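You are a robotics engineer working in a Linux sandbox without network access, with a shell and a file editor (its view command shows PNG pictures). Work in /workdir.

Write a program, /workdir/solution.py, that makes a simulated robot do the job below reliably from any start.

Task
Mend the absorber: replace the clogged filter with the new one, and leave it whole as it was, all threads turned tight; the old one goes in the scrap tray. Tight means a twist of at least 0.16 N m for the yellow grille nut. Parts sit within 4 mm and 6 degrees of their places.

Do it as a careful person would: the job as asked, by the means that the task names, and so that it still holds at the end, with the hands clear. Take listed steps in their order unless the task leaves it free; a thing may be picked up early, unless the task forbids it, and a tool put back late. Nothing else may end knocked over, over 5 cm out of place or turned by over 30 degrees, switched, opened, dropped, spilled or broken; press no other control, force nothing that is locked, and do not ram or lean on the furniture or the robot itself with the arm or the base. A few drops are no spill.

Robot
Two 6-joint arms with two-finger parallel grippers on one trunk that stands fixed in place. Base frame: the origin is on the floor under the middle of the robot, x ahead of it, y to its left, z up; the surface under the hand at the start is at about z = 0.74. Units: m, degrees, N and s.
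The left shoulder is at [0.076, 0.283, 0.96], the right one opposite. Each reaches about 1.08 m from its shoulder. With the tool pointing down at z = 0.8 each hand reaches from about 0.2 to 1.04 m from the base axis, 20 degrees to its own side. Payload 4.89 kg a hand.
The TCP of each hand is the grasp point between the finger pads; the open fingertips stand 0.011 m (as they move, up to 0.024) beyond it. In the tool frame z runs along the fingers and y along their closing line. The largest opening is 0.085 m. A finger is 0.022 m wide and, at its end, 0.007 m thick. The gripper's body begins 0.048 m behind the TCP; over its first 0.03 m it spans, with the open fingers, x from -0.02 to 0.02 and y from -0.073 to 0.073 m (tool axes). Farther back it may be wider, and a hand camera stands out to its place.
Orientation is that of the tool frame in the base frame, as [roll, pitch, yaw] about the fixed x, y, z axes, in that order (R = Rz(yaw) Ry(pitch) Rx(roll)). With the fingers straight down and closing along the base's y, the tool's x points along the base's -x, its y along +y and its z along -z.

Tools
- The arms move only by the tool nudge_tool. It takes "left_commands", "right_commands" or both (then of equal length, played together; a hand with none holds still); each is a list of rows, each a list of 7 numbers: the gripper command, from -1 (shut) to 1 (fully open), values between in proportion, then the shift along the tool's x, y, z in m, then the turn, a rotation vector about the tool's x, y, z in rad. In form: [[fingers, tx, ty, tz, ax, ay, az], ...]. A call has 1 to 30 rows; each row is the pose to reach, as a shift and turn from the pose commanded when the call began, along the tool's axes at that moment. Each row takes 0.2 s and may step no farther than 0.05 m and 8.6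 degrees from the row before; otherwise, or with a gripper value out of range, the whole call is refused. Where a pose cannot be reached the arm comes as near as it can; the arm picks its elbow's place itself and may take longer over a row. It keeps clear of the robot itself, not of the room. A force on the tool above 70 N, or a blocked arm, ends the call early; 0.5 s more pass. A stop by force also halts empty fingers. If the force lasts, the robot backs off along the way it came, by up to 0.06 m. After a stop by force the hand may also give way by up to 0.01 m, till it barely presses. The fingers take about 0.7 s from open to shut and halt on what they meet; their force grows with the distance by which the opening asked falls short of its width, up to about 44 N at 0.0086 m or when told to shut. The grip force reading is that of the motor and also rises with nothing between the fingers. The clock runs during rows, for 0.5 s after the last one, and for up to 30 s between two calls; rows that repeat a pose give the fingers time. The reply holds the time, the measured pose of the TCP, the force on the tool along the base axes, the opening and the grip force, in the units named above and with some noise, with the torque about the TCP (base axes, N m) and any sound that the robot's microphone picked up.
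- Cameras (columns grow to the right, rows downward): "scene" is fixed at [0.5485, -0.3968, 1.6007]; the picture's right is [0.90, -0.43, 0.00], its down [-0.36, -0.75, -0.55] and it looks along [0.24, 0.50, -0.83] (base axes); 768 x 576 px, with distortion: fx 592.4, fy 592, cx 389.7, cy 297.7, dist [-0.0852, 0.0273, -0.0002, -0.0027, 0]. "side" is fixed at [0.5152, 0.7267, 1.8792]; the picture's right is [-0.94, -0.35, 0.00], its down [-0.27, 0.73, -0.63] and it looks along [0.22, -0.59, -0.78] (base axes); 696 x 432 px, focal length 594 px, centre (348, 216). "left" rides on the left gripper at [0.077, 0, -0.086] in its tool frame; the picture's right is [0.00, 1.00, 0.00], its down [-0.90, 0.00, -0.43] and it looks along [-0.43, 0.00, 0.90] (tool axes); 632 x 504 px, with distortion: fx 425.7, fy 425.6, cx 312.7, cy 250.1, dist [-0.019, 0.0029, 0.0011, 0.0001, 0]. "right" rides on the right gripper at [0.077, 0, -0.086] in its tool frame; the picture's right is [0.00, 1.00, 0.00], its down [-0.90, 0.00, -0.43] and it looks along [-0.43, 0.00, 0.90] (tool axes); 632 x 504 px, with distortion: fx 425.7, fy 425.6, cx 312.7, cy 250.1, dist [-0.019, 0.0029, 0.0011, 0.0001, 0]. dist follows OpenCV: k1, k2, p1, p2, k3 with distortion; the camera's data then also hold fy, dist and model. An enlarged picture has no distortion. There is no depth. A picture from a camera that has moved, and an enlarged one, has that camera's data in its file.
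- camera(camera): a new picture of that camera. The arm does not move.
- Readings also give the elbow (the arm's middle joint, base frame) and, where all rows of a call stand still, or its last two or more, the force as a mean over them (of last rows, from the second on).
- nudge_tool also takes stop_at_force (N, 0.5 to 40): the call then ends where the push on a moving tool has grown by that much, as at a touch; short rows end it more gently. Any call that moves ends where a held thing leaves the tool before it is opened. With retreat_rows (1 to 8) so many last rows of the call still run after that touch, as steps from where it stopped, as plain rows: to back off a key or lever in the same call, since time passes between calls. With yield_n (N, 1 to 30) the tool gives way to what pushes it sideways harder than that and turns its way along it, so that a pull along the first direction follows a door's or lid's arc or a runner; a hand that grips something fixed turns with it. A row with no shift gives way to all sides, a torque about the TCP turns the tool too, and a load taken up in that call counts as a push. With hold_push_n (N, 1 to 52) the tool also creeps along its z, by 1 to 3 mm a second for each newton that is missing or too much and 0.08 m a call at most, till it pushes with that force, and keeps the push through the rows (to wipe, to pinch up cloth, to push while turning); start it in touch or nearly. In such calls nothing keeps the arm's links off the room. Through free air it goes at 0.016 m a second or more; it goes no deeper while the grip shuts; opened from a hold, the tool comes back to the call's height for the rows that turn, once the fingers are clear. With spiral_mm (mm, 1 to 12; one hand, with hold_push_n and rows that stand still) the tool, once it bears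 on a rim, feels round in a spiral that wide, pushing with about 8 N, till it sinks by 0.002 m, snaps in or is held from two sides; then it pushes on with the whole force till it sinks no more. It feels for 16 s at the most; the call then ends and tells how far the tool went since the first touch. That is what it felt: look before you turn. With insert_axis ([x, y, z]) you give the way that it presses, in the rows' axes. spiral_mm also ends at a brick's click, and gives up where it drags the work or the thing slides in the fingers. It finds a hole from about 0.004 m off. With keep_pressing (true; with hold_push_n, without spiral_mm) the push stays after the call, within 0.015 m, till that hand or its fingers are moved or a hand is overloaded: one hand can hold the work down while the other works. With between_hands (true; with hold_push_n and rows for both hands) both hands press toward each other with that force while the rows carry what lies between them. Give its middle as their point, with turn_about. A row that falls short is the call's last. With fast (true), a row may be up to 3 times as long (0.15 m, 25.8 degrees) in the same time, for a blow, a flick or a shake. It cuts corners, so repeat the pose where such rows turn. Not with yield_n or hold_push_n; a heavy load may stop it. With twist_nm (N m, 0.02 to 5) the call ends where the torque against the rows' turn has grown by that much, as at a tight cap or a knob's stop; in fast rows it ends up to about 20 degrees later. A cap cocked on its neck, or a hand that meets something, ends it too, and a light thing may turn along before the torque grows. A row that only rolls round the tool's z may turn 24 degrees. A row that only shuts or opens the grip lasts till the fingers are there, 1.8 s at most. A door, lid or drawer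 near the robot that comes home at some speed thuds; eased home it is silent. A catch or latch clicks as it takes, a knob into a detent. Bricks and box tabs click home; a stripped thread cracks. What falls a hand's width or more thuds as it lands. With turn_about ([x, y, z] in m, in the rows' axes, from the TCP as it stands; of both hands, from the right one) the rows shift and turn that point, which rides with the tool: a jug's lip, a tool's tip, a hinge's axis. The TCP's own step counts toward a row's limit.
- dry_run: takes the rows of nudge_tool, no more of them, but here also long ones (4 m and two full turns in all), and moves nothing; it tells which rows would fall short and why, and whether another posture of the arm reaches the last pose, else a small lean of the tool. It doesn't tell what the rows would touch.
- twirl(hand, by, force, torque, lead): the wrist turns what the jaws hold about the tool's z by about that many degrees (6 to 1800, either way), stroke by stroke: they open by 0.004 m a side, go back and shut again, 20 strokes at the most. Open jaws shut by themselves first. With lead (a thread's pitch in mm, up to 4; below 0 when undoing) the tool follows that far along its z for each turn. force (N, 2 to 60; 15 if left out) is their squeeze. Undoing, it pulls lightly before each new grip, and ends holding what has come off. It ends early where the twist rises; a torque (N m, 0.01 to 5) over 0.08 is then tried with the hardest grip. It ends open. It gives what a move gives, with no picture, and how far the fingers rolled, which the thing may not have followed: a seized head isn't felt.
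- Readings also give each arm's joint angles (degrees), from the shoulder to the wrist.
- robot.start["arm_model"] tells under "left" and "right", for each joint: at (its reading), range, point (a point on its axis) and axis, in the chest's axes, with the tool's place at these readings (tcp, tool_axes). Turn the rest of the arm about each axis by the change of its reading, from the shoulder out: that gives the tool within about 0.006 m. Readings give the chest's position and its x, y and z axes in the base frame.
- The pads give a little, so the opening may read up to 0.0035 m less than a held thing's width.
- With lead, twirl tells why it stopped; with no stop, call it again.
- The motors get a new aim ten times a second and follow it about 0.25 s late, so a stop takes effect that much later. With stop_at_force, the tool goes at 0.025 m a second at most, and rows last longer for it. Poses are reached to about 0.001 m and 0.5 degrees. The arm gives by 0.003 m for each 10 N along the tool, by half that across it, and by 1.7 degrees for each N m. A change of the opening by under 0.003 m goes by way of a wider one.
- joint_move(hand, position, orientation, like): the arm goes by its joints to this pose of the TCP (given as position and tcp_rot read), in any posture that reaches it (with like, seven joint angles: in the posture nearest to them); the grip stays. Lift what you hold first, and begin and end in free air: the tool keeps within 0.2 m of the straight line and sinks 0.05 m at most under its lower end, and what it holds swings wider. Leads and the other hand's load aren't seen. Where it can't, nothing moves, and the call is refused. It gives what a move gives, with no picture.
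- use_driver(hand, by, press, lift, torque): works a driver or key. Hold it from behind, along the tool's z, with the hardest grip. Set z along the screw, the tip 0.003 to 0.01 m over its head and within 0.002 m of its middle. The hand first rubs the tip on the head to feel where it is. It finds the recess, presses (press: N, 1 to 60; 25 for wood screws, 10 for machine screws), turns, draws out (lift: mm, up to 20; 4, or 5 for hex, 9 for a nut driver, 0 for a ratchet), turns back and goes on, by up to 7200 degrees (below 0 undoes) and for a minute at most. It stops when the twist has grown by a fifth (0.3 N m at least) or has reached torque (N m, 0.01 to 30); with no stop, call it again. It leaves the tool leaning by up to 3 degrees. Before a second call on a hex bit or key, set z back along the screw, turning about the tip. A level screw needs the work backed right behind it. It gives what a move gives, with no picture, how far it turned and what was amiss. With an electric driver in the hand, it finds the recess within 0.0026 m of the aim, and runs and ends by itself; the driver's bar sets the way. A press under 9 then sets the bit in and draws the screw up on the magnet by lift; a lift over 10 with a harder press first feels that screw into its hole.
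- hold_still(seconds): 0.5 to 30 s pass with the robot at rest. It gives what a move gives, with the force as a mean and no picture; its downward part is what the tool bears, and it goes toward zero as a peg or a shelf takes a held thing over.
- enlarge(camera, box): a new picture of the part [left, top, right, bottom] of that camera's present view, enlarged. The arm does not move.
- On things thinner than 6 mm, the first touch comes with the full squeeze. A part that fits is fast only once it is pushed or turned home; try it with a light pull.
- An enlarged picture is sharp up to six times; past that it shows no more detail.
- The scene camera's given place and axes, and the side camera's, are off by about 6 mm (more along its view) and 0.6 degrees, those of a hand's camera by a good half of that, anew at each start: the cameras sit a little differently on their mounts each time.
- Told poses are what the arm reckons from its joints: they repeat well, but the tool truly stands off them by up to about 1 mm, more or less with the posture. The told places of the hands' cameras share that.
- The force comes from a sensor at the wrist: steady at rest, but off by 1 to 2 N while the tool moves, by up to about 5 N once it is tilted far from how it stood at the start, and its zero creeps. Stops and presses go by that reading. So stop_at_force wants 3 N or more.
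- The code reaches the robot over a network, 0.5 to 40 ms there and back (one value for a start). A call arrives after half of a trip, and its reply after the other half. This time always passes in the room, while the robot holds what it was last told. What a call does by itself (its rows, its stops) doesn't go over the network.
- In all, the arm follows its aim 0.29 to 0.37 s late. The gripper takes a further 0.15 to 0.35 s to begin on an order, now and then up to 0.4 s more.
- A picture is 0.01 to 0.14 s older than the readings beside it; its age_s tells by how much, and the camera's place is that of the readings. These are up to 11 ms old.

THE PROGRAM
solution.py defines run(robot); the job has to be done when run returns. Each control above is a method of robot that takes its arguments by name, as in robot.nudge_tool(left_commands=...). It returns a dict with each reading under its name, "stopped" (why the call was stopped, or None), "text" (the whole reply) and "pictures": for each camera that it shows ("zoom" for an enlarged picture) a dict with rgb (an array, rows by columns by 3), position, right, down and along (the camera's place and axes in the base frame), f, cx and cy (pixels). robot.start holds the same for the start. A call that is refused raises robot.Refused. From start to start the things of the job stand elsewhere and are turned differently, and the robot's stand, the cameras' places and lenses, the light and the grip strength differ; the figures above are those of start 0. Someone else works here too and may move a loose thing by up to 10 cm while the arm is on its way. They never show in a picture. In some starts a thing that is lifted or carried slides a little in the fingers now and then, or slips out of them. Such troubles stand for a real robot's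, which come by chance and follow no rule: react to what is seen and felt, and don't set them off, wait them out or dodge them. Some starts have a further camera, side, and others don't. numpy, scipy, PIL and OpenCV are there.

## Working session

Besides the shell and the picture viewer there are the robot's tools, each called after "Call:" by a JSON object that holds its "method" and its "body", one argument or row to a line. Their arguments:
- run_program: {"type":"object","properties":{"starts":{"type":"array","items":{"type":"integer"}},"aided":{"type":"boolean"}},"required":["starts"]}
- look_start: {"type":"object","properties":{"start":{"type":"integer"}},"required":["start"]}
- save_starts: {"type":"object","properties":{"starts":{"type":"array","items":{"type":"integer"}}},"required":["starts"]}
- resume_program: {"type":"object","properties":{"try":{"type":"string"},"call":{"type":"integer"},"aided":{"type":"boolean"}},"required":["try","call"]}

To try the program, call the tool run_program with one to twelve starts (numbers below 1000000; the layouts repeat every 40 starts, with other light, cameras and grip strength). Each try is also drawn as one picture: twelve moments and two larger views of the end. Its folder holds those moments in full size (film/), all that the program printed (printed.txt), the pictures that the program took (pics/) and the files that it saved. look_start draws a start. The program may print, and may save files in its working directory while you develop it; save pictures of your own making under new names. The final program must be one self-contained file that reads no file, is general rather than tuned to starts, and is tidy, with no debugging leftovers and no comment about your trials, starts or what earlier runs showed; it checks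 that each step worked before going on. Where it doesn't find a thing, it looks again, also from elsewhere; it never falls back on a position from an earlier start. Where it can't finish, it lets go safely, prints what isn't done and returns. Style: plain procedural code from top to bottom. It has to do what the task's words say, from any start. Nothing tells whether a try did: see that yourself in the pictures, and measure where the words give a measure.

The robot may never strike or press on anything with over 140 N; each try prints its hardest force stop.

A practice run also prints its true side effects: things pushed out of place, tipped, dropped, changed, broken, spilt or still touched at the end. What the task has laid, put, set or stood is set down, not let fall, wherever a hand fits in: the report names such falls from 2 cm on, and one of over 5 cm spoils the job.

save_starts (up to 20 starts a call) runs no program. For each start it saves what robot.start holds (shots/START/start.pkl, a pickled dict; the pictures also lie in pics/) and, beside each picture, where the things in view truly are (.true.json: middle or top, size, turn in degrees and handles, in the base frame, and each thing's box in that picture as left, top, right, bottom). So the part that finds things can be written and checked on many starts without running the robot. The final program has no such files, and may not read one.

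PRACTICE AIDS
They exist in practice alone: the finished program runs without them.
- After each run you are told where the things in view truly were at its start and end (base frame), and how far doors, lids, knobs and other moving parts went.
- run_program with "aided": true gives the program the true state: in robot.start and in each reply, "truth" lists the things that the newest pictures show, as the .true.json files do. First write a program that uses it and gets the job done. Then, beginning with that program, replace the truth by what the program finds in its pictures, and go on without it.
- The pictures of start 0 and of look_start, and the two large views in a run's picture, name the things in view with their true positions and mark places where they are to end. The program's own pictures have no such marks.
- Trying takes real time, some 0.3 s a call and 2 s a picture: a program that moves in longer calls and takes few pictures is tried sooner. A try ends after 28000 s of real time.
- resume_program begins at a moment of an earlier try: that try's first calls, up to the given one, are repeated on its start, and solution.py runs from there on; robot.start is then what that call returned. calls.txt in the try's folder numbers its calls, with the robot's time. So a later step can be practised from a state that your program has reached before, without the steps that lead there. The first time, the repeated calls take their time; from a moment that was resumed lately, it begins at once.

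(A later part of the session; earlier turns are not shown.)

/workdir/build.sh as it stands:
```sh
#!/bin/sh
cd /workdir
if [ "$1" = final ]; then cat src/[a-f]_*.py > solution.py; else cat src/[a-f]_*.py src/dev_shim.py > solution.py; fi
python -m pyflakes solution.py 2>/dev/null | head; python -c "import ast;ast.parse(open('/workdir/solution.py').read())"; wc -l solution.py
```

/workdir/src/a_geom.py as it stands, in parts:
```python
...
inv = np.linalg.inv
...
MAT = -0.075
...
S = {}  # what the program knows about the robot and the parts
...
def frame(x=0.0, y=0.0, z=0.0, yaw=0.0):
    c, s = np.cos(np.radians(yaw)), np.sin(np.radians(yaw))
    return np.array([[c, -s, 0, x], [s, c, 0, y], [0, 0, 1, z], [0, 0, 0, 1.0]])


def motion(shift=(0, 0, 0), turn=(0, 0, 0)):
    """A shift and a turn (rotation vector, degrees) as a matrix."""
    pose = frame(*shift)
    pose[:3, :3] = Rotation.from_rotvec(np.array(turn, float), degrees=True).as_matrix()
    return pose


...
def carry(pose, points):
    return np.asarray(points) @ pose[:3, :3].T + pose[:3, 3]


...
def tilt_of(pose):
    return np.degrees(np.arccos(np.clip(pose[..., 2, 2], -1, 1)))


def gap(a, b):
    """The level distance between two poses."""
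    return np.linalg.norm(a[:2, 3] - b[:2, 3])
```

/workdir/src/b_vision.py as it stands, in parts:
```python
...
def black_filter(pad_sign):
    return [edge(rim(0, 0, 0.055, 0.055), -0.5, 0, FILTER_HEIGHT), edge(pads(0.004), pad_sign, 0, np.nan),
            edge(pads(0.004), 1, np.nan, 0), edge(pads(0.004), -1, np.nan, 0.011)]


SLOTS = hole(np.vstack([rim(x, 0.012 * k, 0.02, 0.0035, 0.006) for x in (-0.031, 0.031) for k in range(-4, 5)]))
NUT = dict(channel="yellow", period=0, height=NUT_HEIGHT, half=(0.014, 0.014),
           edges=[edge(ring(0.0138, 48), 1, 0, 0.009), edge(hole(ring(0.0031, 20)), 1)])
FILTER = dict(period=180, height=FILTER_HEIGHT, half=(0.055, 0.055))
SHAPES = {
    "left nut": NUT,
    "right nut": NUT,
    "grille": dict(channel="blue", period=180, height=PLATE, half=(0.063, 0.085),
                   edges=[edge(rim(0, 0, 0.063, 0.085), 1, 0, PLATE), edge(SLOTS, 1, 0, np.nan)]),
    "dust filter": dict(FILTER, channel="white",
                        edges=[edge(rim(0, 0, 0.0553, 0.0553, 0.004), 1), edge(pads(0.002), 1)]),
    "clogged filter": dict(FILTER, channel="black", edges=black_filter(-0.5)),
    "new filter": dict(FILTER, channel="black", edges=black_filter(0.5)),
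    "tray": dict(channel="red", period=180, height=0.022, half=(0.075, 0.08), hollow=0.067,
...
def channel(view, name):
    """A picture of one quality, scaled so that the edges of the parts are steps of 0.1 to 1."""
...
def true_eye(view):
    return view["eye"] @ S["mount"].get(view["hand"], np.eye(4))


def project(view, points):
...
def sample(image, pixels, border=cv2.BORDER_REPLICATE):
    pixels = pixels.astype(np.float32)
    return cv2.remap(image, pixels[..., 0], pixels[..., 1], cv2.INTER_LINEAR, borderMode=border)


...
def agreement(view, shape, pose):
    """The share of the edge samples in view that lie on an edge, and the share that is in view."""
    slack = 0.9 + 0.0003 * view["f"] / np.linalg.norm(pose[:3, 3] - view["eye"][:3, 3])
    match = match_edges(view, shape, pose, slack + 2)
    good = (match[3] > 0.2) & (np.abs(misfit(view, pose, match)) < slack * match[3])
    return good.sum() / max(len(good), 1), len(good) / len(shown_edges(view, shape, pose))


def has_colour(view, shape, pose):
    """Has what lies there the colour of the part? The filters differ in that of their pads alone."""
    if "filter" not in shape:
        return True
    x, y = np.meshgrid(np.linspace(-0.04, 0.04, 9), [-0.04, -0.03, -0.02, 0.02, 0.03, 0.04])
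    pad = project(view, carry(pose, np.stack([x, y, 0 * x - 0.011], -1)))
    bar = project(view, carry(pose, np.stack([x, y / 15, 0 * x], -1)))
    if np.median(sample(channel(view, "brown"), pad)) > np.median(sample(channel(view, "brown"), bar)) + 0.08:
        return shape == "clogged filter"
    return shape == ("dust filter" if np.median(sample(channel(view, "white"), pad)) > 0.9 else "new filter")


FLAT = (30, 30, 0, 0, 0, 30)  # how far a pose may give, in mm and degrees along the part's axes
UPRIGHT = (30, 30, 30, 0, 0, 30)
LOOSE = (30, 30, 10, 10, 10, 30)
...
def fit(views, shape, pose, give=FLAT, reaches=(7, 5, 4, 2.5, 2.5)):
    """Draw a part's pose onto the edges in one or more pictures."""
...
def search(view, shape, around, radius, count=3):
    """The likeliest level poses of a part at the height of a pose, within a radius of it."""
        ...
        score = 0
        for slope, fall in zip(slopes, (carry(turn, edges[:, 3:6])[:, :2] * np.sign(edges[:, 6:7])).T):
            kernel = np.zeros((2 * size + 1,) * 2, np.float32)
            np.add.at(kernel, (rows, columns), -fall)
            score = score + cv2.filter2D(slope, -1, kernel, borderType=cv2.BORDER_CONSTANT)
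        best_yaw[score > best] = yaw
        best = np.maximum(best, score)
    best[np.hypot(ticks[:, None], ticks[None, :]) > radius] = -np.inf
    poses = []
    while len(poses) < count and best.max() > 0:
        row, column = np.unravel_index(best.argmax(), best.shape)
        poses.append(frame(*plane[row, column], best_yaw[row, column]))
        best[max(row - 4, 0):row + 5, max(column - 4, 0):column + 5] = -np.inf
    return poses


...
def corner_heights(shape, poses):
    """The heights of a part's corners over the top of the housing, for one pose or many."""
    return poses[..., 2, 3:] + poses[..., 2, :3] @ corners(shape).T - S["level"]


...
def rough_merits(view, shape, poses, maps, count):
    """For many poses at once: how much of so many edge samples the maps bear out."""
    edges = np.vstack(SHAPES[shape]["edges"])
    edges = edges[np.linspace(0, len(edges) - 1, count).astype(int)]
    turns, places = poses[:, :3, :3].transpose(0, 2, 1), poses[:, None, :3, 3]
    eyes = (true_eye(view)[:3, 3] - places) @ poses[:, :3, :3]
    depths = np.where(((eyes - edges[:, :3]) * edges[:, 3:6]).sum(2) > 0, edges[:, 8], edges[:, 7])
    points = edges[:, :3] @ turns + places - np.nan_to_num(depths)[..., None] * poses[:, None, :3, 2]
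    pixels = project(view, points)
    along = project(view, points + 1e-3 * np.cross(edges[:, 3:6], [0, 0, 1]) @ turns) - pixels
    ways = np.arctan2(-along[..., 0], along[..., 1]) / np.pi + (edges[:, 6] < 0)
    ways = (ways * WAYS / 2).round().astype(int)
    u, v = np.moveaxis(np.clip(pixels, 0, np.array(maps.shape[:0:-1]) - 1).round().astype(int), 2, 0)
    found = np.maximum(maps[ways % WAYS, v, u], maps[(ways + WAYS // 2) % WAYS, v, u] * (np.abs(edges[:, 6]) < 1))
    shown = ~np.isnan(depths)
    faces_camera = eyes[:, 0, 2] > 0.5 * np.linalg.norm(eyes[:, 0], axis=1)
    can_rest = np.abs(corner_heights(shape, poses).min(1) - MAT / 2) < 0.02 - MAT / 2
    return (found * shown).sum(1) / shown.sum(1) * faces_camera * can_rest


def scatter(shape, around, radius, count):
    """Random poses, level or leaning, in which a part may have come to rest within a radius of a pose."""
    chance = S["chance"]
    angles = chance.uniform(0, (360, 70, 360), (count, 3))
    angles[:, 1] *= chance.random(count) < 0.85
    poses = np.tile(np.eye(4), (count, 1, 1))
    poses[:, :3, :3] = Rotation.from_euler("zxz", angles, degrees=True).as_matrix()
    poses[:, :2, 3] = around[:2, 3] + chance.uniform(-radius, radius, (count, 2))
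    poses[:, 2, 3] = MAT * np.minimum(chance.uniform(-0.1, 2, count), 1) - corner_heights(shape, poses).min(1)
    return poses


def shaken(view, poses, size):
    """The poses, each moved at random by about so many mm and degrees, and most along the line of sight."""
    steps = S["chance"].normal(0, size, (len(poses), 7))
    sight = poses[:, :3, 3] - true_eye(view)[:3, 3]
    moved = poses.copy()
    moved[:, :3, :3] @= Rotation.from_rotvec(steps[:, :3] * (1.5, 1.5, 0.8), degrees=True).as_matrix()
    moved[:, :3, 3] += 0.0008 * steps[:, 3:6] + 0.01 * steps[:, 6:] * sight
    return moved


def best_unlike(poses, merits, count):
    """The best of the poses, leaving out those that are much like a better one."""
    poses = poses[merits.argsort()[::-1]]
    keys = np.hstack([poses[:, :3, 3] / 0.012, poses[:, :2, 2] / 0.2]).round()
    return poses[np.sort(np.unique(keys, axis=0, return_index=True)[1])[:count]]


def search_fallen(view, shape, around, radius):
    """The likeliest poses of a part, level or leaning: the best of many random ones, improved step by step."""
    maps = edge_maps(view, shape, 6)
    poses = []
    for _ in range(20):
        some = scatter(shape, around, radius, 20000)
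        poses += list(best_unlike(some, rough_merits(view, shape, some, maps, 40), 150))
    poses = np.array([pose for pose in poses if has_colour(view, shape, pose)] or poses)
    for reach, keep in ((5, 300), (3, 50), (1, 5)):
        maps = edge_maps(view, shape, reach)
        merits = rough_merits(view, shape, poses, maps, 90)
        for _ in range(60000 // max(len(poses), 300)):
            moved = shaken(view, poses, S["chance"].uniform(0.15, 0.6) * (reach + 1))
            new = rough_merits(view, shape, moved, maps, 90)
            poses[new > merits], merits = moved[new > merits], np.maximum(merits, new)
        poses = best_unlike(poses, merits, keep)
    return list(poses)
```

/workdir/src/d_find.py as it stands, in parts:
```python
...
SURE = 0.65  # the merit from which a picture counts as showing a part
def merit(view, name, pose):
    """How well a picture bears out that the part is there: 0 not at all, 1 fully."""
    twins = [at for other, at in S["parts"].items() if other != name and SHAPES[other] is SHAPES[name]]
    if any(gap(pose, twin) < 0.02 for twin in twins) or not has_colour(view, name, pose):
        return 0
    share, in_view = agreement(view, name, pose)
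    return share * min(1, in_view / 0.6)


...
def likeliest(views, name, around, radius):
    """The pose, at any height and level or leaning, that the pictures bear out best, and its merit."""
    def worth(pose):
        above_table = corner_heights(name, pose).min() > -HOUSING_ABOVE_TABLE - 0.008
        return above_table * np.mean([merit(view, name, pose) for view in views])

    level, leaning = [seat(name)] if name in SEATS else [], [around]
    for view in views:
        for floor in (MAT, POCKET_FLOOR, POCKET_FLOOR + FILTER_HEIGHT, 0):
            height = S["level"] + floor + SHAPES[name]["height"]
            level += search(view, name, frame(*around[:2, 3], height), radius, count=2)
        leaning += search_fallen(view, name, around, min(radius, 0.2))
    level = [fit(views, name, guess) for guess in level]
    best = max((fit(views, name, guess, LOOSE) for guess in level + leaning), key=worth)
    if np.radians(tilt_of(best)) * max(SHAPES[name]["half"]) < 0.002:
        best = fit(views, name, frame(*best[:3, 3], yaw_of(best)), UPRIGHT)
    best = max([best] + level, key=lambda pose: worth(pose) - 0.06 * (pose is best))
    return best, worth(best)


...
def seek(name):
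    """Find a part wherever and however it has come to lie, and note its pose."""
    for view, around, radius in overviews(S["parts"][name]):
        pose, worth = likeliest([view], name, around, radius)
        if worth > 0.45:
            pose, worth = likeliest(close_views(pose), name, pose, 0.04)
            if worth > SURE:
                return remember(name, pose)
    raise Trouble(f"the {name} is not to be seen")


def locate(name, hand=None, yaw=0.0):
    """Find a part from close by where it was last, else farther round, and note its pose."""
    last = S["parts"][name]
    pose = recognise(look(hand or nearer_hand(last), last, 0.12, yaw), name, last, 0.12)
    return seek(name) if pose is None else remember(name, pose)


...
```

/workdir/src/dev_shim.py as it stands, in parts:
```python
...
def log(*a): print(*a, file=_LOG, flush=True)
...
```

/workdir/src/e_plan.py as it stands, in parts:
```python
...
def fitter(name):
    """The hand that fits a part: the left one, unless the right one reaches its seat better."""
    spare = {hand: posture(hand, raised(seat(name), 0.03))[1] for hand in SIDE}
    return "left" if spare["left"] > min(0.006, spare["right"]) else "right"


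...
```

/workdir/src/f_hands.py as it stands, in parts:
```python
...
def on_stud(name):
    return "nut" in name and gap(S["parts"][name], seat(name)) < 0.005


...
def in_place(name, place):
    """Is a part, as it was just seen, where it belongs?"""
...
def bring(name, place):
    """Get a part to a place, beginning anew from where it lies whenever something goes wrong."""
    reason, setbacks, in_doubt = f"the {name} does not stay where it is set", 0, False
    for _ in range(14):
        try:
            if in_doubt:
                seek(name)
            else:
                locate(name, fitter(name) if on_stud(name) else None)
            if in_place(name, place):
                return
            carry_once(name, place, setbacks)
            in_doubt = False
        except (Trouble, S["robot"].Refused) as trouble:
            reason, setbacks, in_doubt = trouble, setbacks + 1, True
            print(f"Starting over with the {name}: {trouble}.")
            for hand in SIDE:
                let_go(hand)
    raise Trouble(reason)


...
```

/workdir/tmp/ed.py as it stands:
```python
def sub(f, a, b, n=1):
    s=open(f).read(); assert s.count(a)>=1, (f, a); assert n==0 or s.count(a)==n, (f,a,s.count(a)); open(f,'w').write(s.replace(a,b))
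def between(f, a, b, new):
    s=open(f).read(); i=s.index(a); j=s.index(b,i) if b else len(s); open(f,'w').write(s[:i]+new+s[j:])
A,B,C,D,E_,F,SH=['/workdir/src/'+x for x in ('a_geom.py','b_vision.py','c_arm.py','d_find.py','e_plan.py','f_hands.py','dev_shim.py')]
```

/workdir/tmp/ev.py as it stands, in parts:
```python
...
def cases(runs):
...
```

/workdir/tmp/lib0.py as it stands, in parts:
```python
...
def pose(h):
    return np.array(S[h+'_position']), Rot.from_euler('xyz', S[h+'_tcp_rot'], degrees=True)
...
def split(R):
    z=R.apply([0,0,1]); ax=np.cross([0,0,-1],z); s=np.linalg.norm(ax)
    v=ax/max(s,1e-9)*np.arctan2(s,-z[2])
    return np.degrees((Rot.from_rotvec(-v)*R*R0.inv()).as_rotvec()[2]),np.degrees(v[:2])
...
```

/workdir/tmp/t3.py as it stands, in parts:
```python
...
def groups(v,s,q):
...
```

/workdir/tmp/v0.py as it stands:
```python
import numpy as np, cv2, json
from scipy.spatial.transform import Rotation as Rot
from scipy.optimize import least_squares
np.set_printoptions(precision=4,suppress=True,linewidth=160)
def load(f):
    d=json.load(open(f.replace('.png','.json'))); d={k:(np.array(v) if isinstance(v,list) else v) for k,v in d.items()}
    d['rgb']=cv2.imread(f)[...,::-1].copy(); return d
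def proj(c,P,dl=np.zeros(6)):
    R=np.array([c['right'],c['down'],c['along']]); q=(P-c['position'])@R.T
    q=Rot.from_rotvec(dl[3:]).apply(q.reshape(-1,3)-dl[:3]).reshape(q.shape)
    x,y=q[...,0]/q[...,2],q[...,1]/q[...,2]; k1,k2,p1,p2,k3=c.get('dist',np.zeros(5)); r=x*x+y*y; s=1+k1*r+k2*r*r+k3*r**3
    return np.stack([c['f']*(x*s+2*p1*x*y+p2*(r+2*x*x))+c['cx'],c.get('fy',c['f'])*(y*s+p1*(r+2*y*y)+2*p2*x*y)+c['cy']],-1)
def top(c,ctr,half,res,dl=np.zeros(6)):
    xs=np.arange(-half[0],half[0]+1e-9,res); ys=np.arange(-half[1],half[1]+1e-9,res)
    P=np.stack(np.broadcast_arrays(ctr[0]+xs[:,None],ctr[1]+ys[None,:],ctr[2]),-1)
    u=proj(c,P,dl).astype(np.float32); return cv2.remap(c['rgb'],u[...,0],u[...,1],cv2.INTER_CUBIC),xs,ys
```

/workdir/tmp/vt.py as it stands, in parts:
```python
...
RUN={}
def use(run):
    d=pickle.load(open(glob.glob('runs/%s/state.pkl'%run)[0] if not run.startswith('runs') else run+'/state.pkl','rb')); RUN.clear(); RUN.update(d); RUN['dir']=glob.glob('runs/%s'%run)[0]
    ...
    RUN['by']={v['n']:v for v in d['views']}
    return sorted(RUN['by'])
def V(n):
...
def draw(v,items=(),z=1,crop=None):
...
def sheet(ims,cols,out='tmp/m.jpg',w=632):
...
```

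```bash
cd /workdir; grep -E '^  likeliest|^  recognise' runs/021_start0/log.txt | awk '{print $1,$NF}' | tr '\n' ' ' | cut -c1-1500; echo; grep -n 'DROP new' runs/021_start0/log.txt; grep -A150 'DROP new' runs/021_start0/log.txt | grep -E 'picture|likeliest' | sed 's/ T\[.*//' | head -52 | cut -c1-120
```

```text
recognise 3.2s recognise 0.7s recognise 0.6s recognise 0.6s recognise 0.6s recognise 0.6s recognise 0.6s recognise 0.6s recognise 0.6s recognise 0.6s recognise 0.6s recognise 0.7s recognise 0.7s recognise 0.6s recognise 2.7s recognise 1.0s recognise 2.0s recognise 0.7s recognise 0.1s recognise 0.1s recognise 0.1s recognise 0.1s recognise 0.9s likeliest 10.9s likeliest 18.4s recognise 0.8s recognise 0.6s likeliest 11.3s likeliest 19.5s recognise 0.7s recognise 0.8s likeliest 10.4s likeliest 20.3s recognise 0.8s recognise 0.7s recognise 0.9s likeliest 11.9s likeliest 20.9s likeliest 11.2s likeliest 20.1s likeliest 12.4s likeliest 21.8s likeliest 21.9s likeliest 19.2s likeliest 20.4s likeliest 18.7s likeliest 20.4s likeliest 19.9s likeliest 17.9s likeliest 21.0s likeliest 21.4s likeliest 21.2s likeliest 20.0s likeliest 21.7s recognise 0.7s recognise 0.9s recognise 0.7s recognise 0.7s recognise 0.8s likeliest 12.1s likeliest 21.6s recognise 0.9s recognise 0.7s recognise 0.8s recognise 0.9s likeliest 11.9s likeliest 20.2s recognise 0.8s recognise 0.8s recognise 0.8s recognise 0.1s recognise 0.1s recognise 0.1s recognise 0.1s recognise 0.8s recognise 1.0s 

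401:DROP new filter row 7 of 15
   238 picture left
  likeliest new filter 1 [0.8154 0.1180 0.8443] yaw -0.3 lean -2.2 -1.9 worth 0.47
   240 picture left
   242 picture left
  likeliest new filter 2 [0.8146 0.1166 0.8260] yaw 90.2 lean 0.0 0.0 worth 0.35
   244 picture left
  likeliest new filter 1 [0.8223 0.1141 0.8427] yaw -0.0 lean 2.4 -0.8 worth 0.46
   246 picture left
   248 picture left
  likeliest new filter 2 [0.8171 0.1242 0.8366] yaw -89.9 lean -8.5 -1.6 worth 0.45
   250 picture left
  likeliest new filter 1 [0.7509 -0.1036 0.8260] yaw 90.3 lean 0.0 0.0 worth 0.45
   252 picture left
  likeliest new filter 1 [0.8040 0.1222 0.8621] yaw 0.1 lean 0.0 0.0 worth 0.52
   254 picture left
   256 picture left
  likeliest new filter 2 [0.8155 0.1220 0.8450] yaw 0.4 lean 0.0 0.0 worth 0.40
   259 picture right
  likeliest new filter 1 [0.8245 -0.0251 0.8450] yaw 1.1 lean 0.0 0.0 worth 0.36
   262 picture left
  likeliest new filter 1 [0.7737 0.6297 0.8415] yaw 96.6 lean 32.8 -25.1 worth 0.31
   264 picture left
  likeliest new filter 1 [0.8035 0.1228 0.8549] yaw -89.8 lean -0.2 9.2 worth 0.56
   266 picture left
   268 picture left
  likeliest new filter 2 [0.8155 0.1217 0.8450] yaw 0.3 lean 0.0 0.0 worth 0.43
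   271 picture right
  likeliest new filter 1 [0.6835 -0.1474 0.8330] yaw 1.0 lean -0.1 3.2 worth 0.41
   274 picture left
  likeliest new filter 1 [0.6538 0.6930 0.8098] yaw 72.9 lean 54.6 -79.7 worth 0.48
   276 picture left
   278 picture left
  likeliest new filter 2 [0.6637 0.7128 0.8260] yaw 0.1 lean 0.0 0.0 worth 0.22
   280 picture left
  likeliest new filter 1 [0.8175 0.1234 0.8080] yaw 0.2 lean 0.0 0.0 worth 0.56
   282 picture left
   284 picture left
  likeliest new filter 2 [0.8183 0.1223 0.8080] yaw 0.4 lean 0.0 0.0 worth 0.39
   287 picture right
  likeliest new filter 1 [0.8452 0.0151 0.7767] yaw -7.6 lean 6.7 -19.0 worth 0.59
   290 picture left
   292 picture left
  likeliest new filter 2 [0.8446 -0.0055 0.8057] yaw 0.3 lean 52.1 -0.1 worth 0.70
   295 picture right
   301 picture right
   308 picture left
   310 picture left
   312 picture left
   318 picture left
   328 picture left
```

```bash
cd /workdir; grep -h '^real' runs/019*/log.txt runs/020*/log.txt | awk '{printf "%d/%d ", $2,$4}'; cat > tmp/q2.py <<'E'
exec(open('tmp/vt.py').read())
use('021_start0'); name='new filter'
T=frame(0.8446,-0.0055,0.8057); T[:3,:3]=(motion(turn=(52.1,-0.1,0))@frame(yaw=0.3))[:3,:3]
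ims=[]
for n in (238,244,250,259,287,290):
    v=V(n); p=fit([v],name,T,LOOSE); print(n,round(merit(v,name,T),2),round(merit(v,name,p),2),agreement(v,name,T),has_colour(v,name,T)); ims.append(draw(v,[(name,T)],2))
sheet(ims,3)
E
python tmp/q2.py
```

```text
2077/398 2164/409 237/48 2074/391 1965/404 2471/476 1828/402 2916/443 1798/408 1917/432 2679/489 2081/520 1809/391 1985/469 1848/407 1943/440 1723/384 1854/388 238 0.43 0.67 (np.float64(0.43454038997214484), 0.9972222222222222) True
244 0.57 0.65 (np.float64(0.5714285714285714), 0.7696335078534031) True
250 0.72 0.69 (np.float64(0.7172774869109948), 1.0) True
259 0.2 0.48 (np.float64(0.20277777777777778), 1.0) True
287 0.18 0.57 (np.float64(0.18055555555555555), 0.8) True
290 0.69 0.71 (np.float64(0.6916666666666667), 1.0) True
```

View /workdir/tmp/m.jpg

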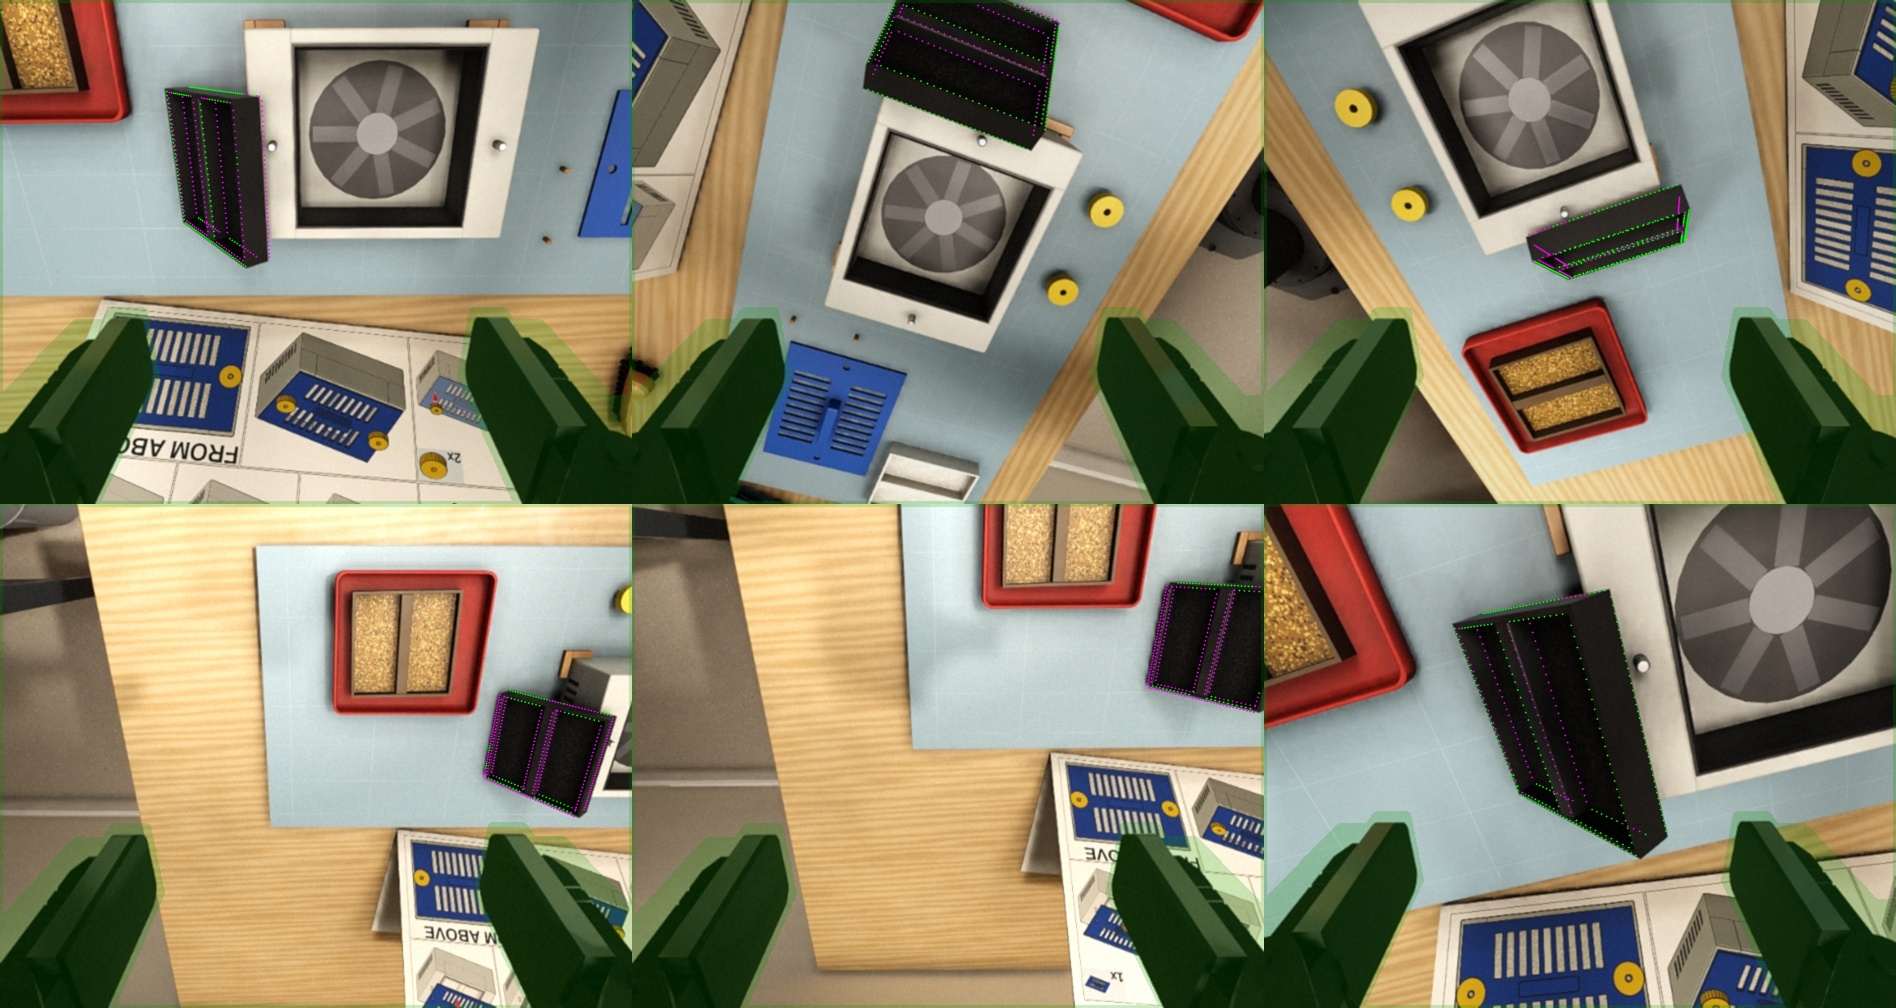

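```bash
cd /workdir; cat > tmp/q3.py <<'E'
exec(open('tmp/vt.py').read())
from collections import defaultdict
R=defaultdict(list)
TN={'blue grille':('grille',-0.0060),'white dust filter':('dust filter',.009),'new filter':('new filter',.009),'clogged filter':('clogged filter',.009),'yellow grille nut':('left nut',.008)}
for run in sorted(glob.glob('runs/020*')+glob.glob('runs/021*')+glob.glob('runs/019*')):
    try: ns=use(run[5:])
    except Exception as e: continue
    if 'eye2' not in RUN: continue
    for n in ns[12:70:2]:
        i=RUN['by'][n]
        if not i['truth']: continue
        v=V(n)
        for t in i['truth']:
            if t['name'] not in TN or t.get('tilt',0)>1: continue
            name,dz=TN[t['name']]; p=fit([v],name,frame(*t['centre'][:2],t['centre'][2]+dz,t['yaw']+90))
            a,iv=agreement(v,name,p)
            if a<0.65 or iv<0.6: continue
            hx,hy=SHAPES[name]['half']; x,y=np.meshgrid(np.array([-.6,0,.6])*hx,np.array([-.7,-.4,.4,.7])*hy)
            px=project(v,carry(p,np.stack([x,y,0*x-(0.011 if 'filter' in name else 0)],-1)))
            R[name].append([np.median(sample(channel(v,c),px)) for c in ('white','brown','blue','yellow')]+[int(run.split('start')[1]),n])
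for k,a in R.items():
    a=np.array(a); print(k,len(a)); print(np.round(np.percentile(a[:,:4],[0,2,50,98,100],axis=0).T,2))
pickle.dump(dict(R),open('tmp/col.pkl','wb'))
E
python tmp/q3.py
```

```text
new filter 128
[[ 0.3   0.35  0.42  0.57  0.67]
 [-0.05 -0.04  0.04  0.1   0.11]
 [-0.23 -0.22 -0.12  0.02  0.04]
 [ 0.    0.    0.02  0.05  0.06]]
grille 104
[[ 0.51  0.56  0.89  1.07  1.1 ]
 [-1.07 -1.05 -0.71 -0.22 -0.2 ]
 [ 0.2   0.22  0.71  1.05  1.07]
 [ 0.    0.    0.    0.    0.  ]]
left nut 198
[[ 0.37  0.63  1.39  1.62  1.7 ]
 [ 0.24  0.37  0.7   1.01  1.09]
 [-1.37 -1.23 -0.8  -0.38 -0.24]
 [ 0.17  0.31  0.9   1.17  1.29]]
dust filter 45
[[ 1.35  1.39  1.51  1.87  1.9 ]
 [ 0.03  0.03  0.08  0.12  0.12]
 [-0.2  -0.19 -0.12 -0.04 -0.04]
 [ 0.03  0.04  0.12  0.17  0.17]]
clogged filter 36
[[ 0.61  0.62  0.87  1.1   1.2 ]
 [ 0.28  0.29  0.39  0.53  0.54]
 [-0.9  -0.89 -0.69 -0.55 -0.54]
 [ 0.18  0.19  0.3   0.54  0.63]]
```

```bash
cd /workdir; python - <<'E'
exec(open('tmp/ed.py').read())
between(B,'def has_colour','FLAT = (30,','''def tint(view, shape):
    """Which of the pixels that the fingers leave clear have the part's colour."""
    if shape not in view:
        view[shape] = view["clear"].copy()
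        for quality, (low, high) in SHAPES[shape].get("colour", {}).items():
            view[shape] *= (low < channel(view, quality)) & (channel(view, quality) < high)
    return view[shape]


def has_colour(view, shape, poses):
    """For many poses at once: does most of the part's face show the part's colour there?"""
    face = np.array(list(product((-0.6, 0, 0.6), (-0.7, -0.4, 0.4, 0.7), (0,)))) * (*SHAPES[shape]["half"], 0)
    pixels = project(view, face @ poses[:, :3, :3].transpose(0, 2, 1) + poses[:, None, :3, 3])
    right, clear = (sample(mask, pixels, cv2.BORDER_CONSTANT).sum(1) for mask in (tint(view, shape), view["clear"]))
    return right > 0.55 * clear


''')
sub(B,'''half=(0.014, 0.014),
''','''half=(0.014, 0.014), colour=dict(brown=(0.3, 9)),
''')
sub(B,'''half=(0.063, 0.085),
''','''half=(0.063, 0.085), colour=dict(blue=(0.35, 9)),
''')
sub(B,'''dict(FILTER, channel="white",
''','''dict(FILTER, channel="white", colour=dict(white=(0.85, 9), brown=(-0.15, 0.2)),
''')
sub(B,'''channel="black", edges=black_filter(-0.5)),''','''channel="black", colour=dict(white=(0, 1.4), brown=(0.19, 9)),
                           edges=black_filter(-0.5)),''')
sub(B,'''channel="black", edges=black_filter(0.5)),''','''channel="black", colour=dict(white=(0, 0.8), brown=(-0.2, 0.19)),
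                       edges=black_filter(0.5)),''')
between(B,'def scatter','def shaken','''def scatter(view, shape, count):
    """Random poses, level or leaning, in which a part would lie where the picture shows its colour."""
    angles = S["chance"].uniform(0, (360, 70, 360), (count, 3))
    angles[:, 1] *= S["chance"].random(count) < 0.85
    poses = np.tile(np.eye(4), (count, 1, 1))
    poses[:, :3, :3] = Rotation.from_euler("zxz", angles, degrees=True).as_matrix()
    floors = MAT * np.minimum(S["chance"].uniform(-0.1, 2, count), 1)
    heights = floors - corner_heights(shape, poses).min(1)
    share = cv2.blur(tint(view, shape), (25, 25)).astype(float) ** 2 + 1e-6
    v, u = np.unravel_index(S["chance"].choice(share.size, count, p=share.ravel() / share.sum()), share.shape)
    eye = true_eye(view)
    rays = np.column_stack([u - view["cx"], v - view["cy"], np.full(count, view["f"])]) @ eye[:3, :3].T
    poses[:, :3, 3] = eye[:3, 3] + rays * ((heights - eye[2, 3]) / rays[:, 2])[:, None]
    return poses


''')
between(B,'    poses = []\n    for _ in range(20):','    for reach, keep','''    poses = [around]
    for _ in range(12):
        some = scatter(view, shape, 30000)
        some = some[np.linalg.norm(some[:, :2, 3] - around[:2, 3], axis=1) < radius]
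        if len(some):
            poses += list(best_unlike(some, rough_merits(view, shape, some, maps, 40), 120))
    poses = np.array(poses)
''')
sub(B,'eyes[:, 0, 2] > 0.5 *','eyes[:, 0, 2] > 0.35 *')
sub(B,'* faces_camera * can_rest','* faces_camera * can_rest * has_colour(view, shape, poses)')
sub(D,'not has_colour(view, name, pose)','not has_colour(view, name, pose[None])[0]')
sub(D,'min(radius, 0.2))','radius)')
E
cat > tmp/q4.py <<'E'
# offline test of likeliest on the views of logged seeks: q4.py GLOB [name]
exec(open('tmp/vt.py').read())
import re
def pose_of(l):
    m=re.search(r'\[(\S+) (\S+) (\S+)\] yaw (\S+) lean (\S+) (\S+)',l); a=[float(x) for x in m.groups()]
    T=frame(*a[:3]); T[:3,:3]=(motion(turn=(a[4],a[5],0))@frame(yaw=a[3]))[:3,:3]; return T
for d in sorted(glob.glob('runs/'+sys.argv[1])):
    use(d[5:]); L=open(d+'/log.txt').read().split('\n'); pics=[]; cases=[]
    for l in L:
        if l.startswith('seeksnap'): cases=[]; n0=int(l.split()[1])
        if ' picture ' in l and l.startswith('   '): pics.append(int(l.split()[0]))
        if l.startswith('  likeliest'):
            m=re.match(r'  likeliest (.*?) (\d) ',l); name=m.group(1); cases.append((pics[-int(m.group(2)):],pose_of(l)))
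        if l.startswith('< seek') and (len(sys.argv)<3 or sys.argv[2] in name):
            T=pose_of(l); out=[]; last=pickle.loads(RUN['snaps'][n0])['S']['parts'][name]; prev=None
            for ns,p0 in cases:
                if len(ns)==2 and gap(prev,T)>0.04: prev=p0; continue
                vs=[V(n) for n in ns]; t=time.time()
                p,w=likeliest(vs,name,last if len(ns)==1 else prev,0.2 if len(ns)==1 else 0.04); prev=p0
                out.append('%d/%d w%.2f d%.0f a%.0f %.0fs'%(ns[0],len(ns),w,1e3*np.linalg.norm(p[:3,3]-T[:3,3]),tilt_of(inv(T)@p),time.time()-t))
            print(d[5:],name,'t%.0f'%tilt_of(T),' | '.join(out),flush=True)
E
(python tmp/q4.py 021_start0 > tmp/o1 2>&1 & python tmp/q4.py 021_start3 > tmp/o2 2>&1; wait); cat tmp/o1 tmp/o2
```

```text
021_start0 grille t4 163/1 w0.98 d0 a0 13s | 165/2 w0.94 d0 a0 16s
021_start0 dust filter t0 194/1 w0.99 d0 a0 12s | 196/2 w1.00 d0 a0 14s
021_start0 clogged filter t0 214/1 w0.68 d4 a3 11s | 216/2 w0.83 d0 a0 16s
021_start0 new filter t52 238/1 w0.67 d2 a0 13s | 244/1 w0.41 d133 a58 13s | 250/1 w0.29 d141 a52 12s | 252/1 w0.46 d136 a57 12s | 259/1 w0.56 d9 a11 9s | 262/1 w0.21 d173 a9 9s | 264/1 w0.57 d143 a53 9s | 271/1 w0.54 d29 a22 8s | 274/1 w0.00 d127 a52 7s | 280/1 w0.26 d217 a55 10s | 287/1 w0.59 d5 a17 10s | 290/2 w0.70 d0 a0 16s
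021_start0 dust filter t3 344/1 w0.99 d0 a0 11s | 346/2 w1.00 d0 a0 14s
021_start0 grille t4 381/1 w0.97 d1 a1 11s | 383/2 w0.96 d0 a0 16s
021_start3 grille t4 163/1 w0.89 d1 a0 13s | 165/2 w0.91 d0 a0 16s
021_start3 dust filter t2 194/1 w0.98 d1 a0 12s | 196/2 w1.00 d0 a0 14s
021_start3 clogged filter t17 216/1 w0.82 d1 a1 10s | 218/2 w0.93 d0 a0 15s
021_start3 new filter t0 274/1 w0.88 d1 a0 12s | 276/2 w0.86 d0 a0 17s
021_start3 dust filter t3 327/1 w0.99 d1 a1 12s | 329/2 w1.00 d0 a0 16s
021_start3 grille t0 364/1 w1.00 d0 a0 11s | 366/2 w1.00 d0 a0 16s
```

```bash
cd /workdir; python - <<'E'
exec(open('tmp/ed.py').read())
sub(D,'''            if worth > SURE:
''','''            if worth > 0.55:
''')
sub(F,'''            if in_doubt:
                seek(name)
            else:
                locate(name, fitter(name) if on_stud(name) else None)
            if in_place(name, place):
                return
''','''            if in_doubt:
                seek(name)
            else:
                locate(name, fitter(name) if on_stud(name) else None)
            if (place == "mat" or not in_doubt) and in_place(name, place):
                return
''')
s=open('tmp/q3.py').read()
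s=s.replace("R[name].append([np.median(sample(channel(v,c),px)) for c in ('white','brown','blue','yellow')]+[int(run.split('start')[1]),n])","c=sample(v['clear'],px,cv2.BORDER_CONSTANT).sum(); R[name].append([sample(tint(v,k),px,cv2.BORDER_CONSTANT).sum()/c for k in (name,'new filter','dust filter','clogged filter')]+[int(run.split('start')[1]),n])").replace('ns[12:70:2]','ns[13:90:2]')
open('tmp/q5.py','w').write(s)
E
python tmp/q5.py
```

```text
new filter 86
[[1. 1. 1. 1. 1.]
 [1. 1. 1. 1. 1.]
 [0. 0. 0. 0. 0.]
 [0. 0. 0. 0. 0.]]
left nut 253
[[0.5  0.92 1.   1.   1.  ]
 [0.   0.   0.   0.   0.  ]
 [0.   0.   0.   0.   0.05]
 [0.   0.   0.83 1.   1.  ]]
grille 94
[[0.5  0.55 0.67 1.   1.  ]
 [0.   0.   0.01 0.35 0.4 ]
 [0.   0.   0.05 0.33 0.33]
 [0.   0.   0.   0.08 0.08]]
dust filter 60
[[1. 1. 1. 1. 1.]
 [0. 0. 0. 0. 0.]
 [1. 1. 1. 1. 1.]
 [0. 0. 0. 0. 0.]]
clogged filter 55
[[0.97 1.   1.   1.   1.  ]
 [0.   0.   0.   0.   0.  ]
 [0.   0.   0.   0.   0.  ]
 [0.97 1.   1.   1.   1.  ]]
```

```bash
cd /workdir; sed -i 's/return right > 0.55 \* clear/return right > 0.4 * clear/; s/does most of the part.s face show/does much of the part'"'"'s face show/' src/b_vision.py; ./build.sh; echo 'DROPS = {"grille": 0.35, "dust filter": 0.35, "clogged filter": 0.5, "new filter": 0.5, "left nut": 0.5, "right nut": 0.5}' >> solution.py
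```

```text
1464 solution.py
```

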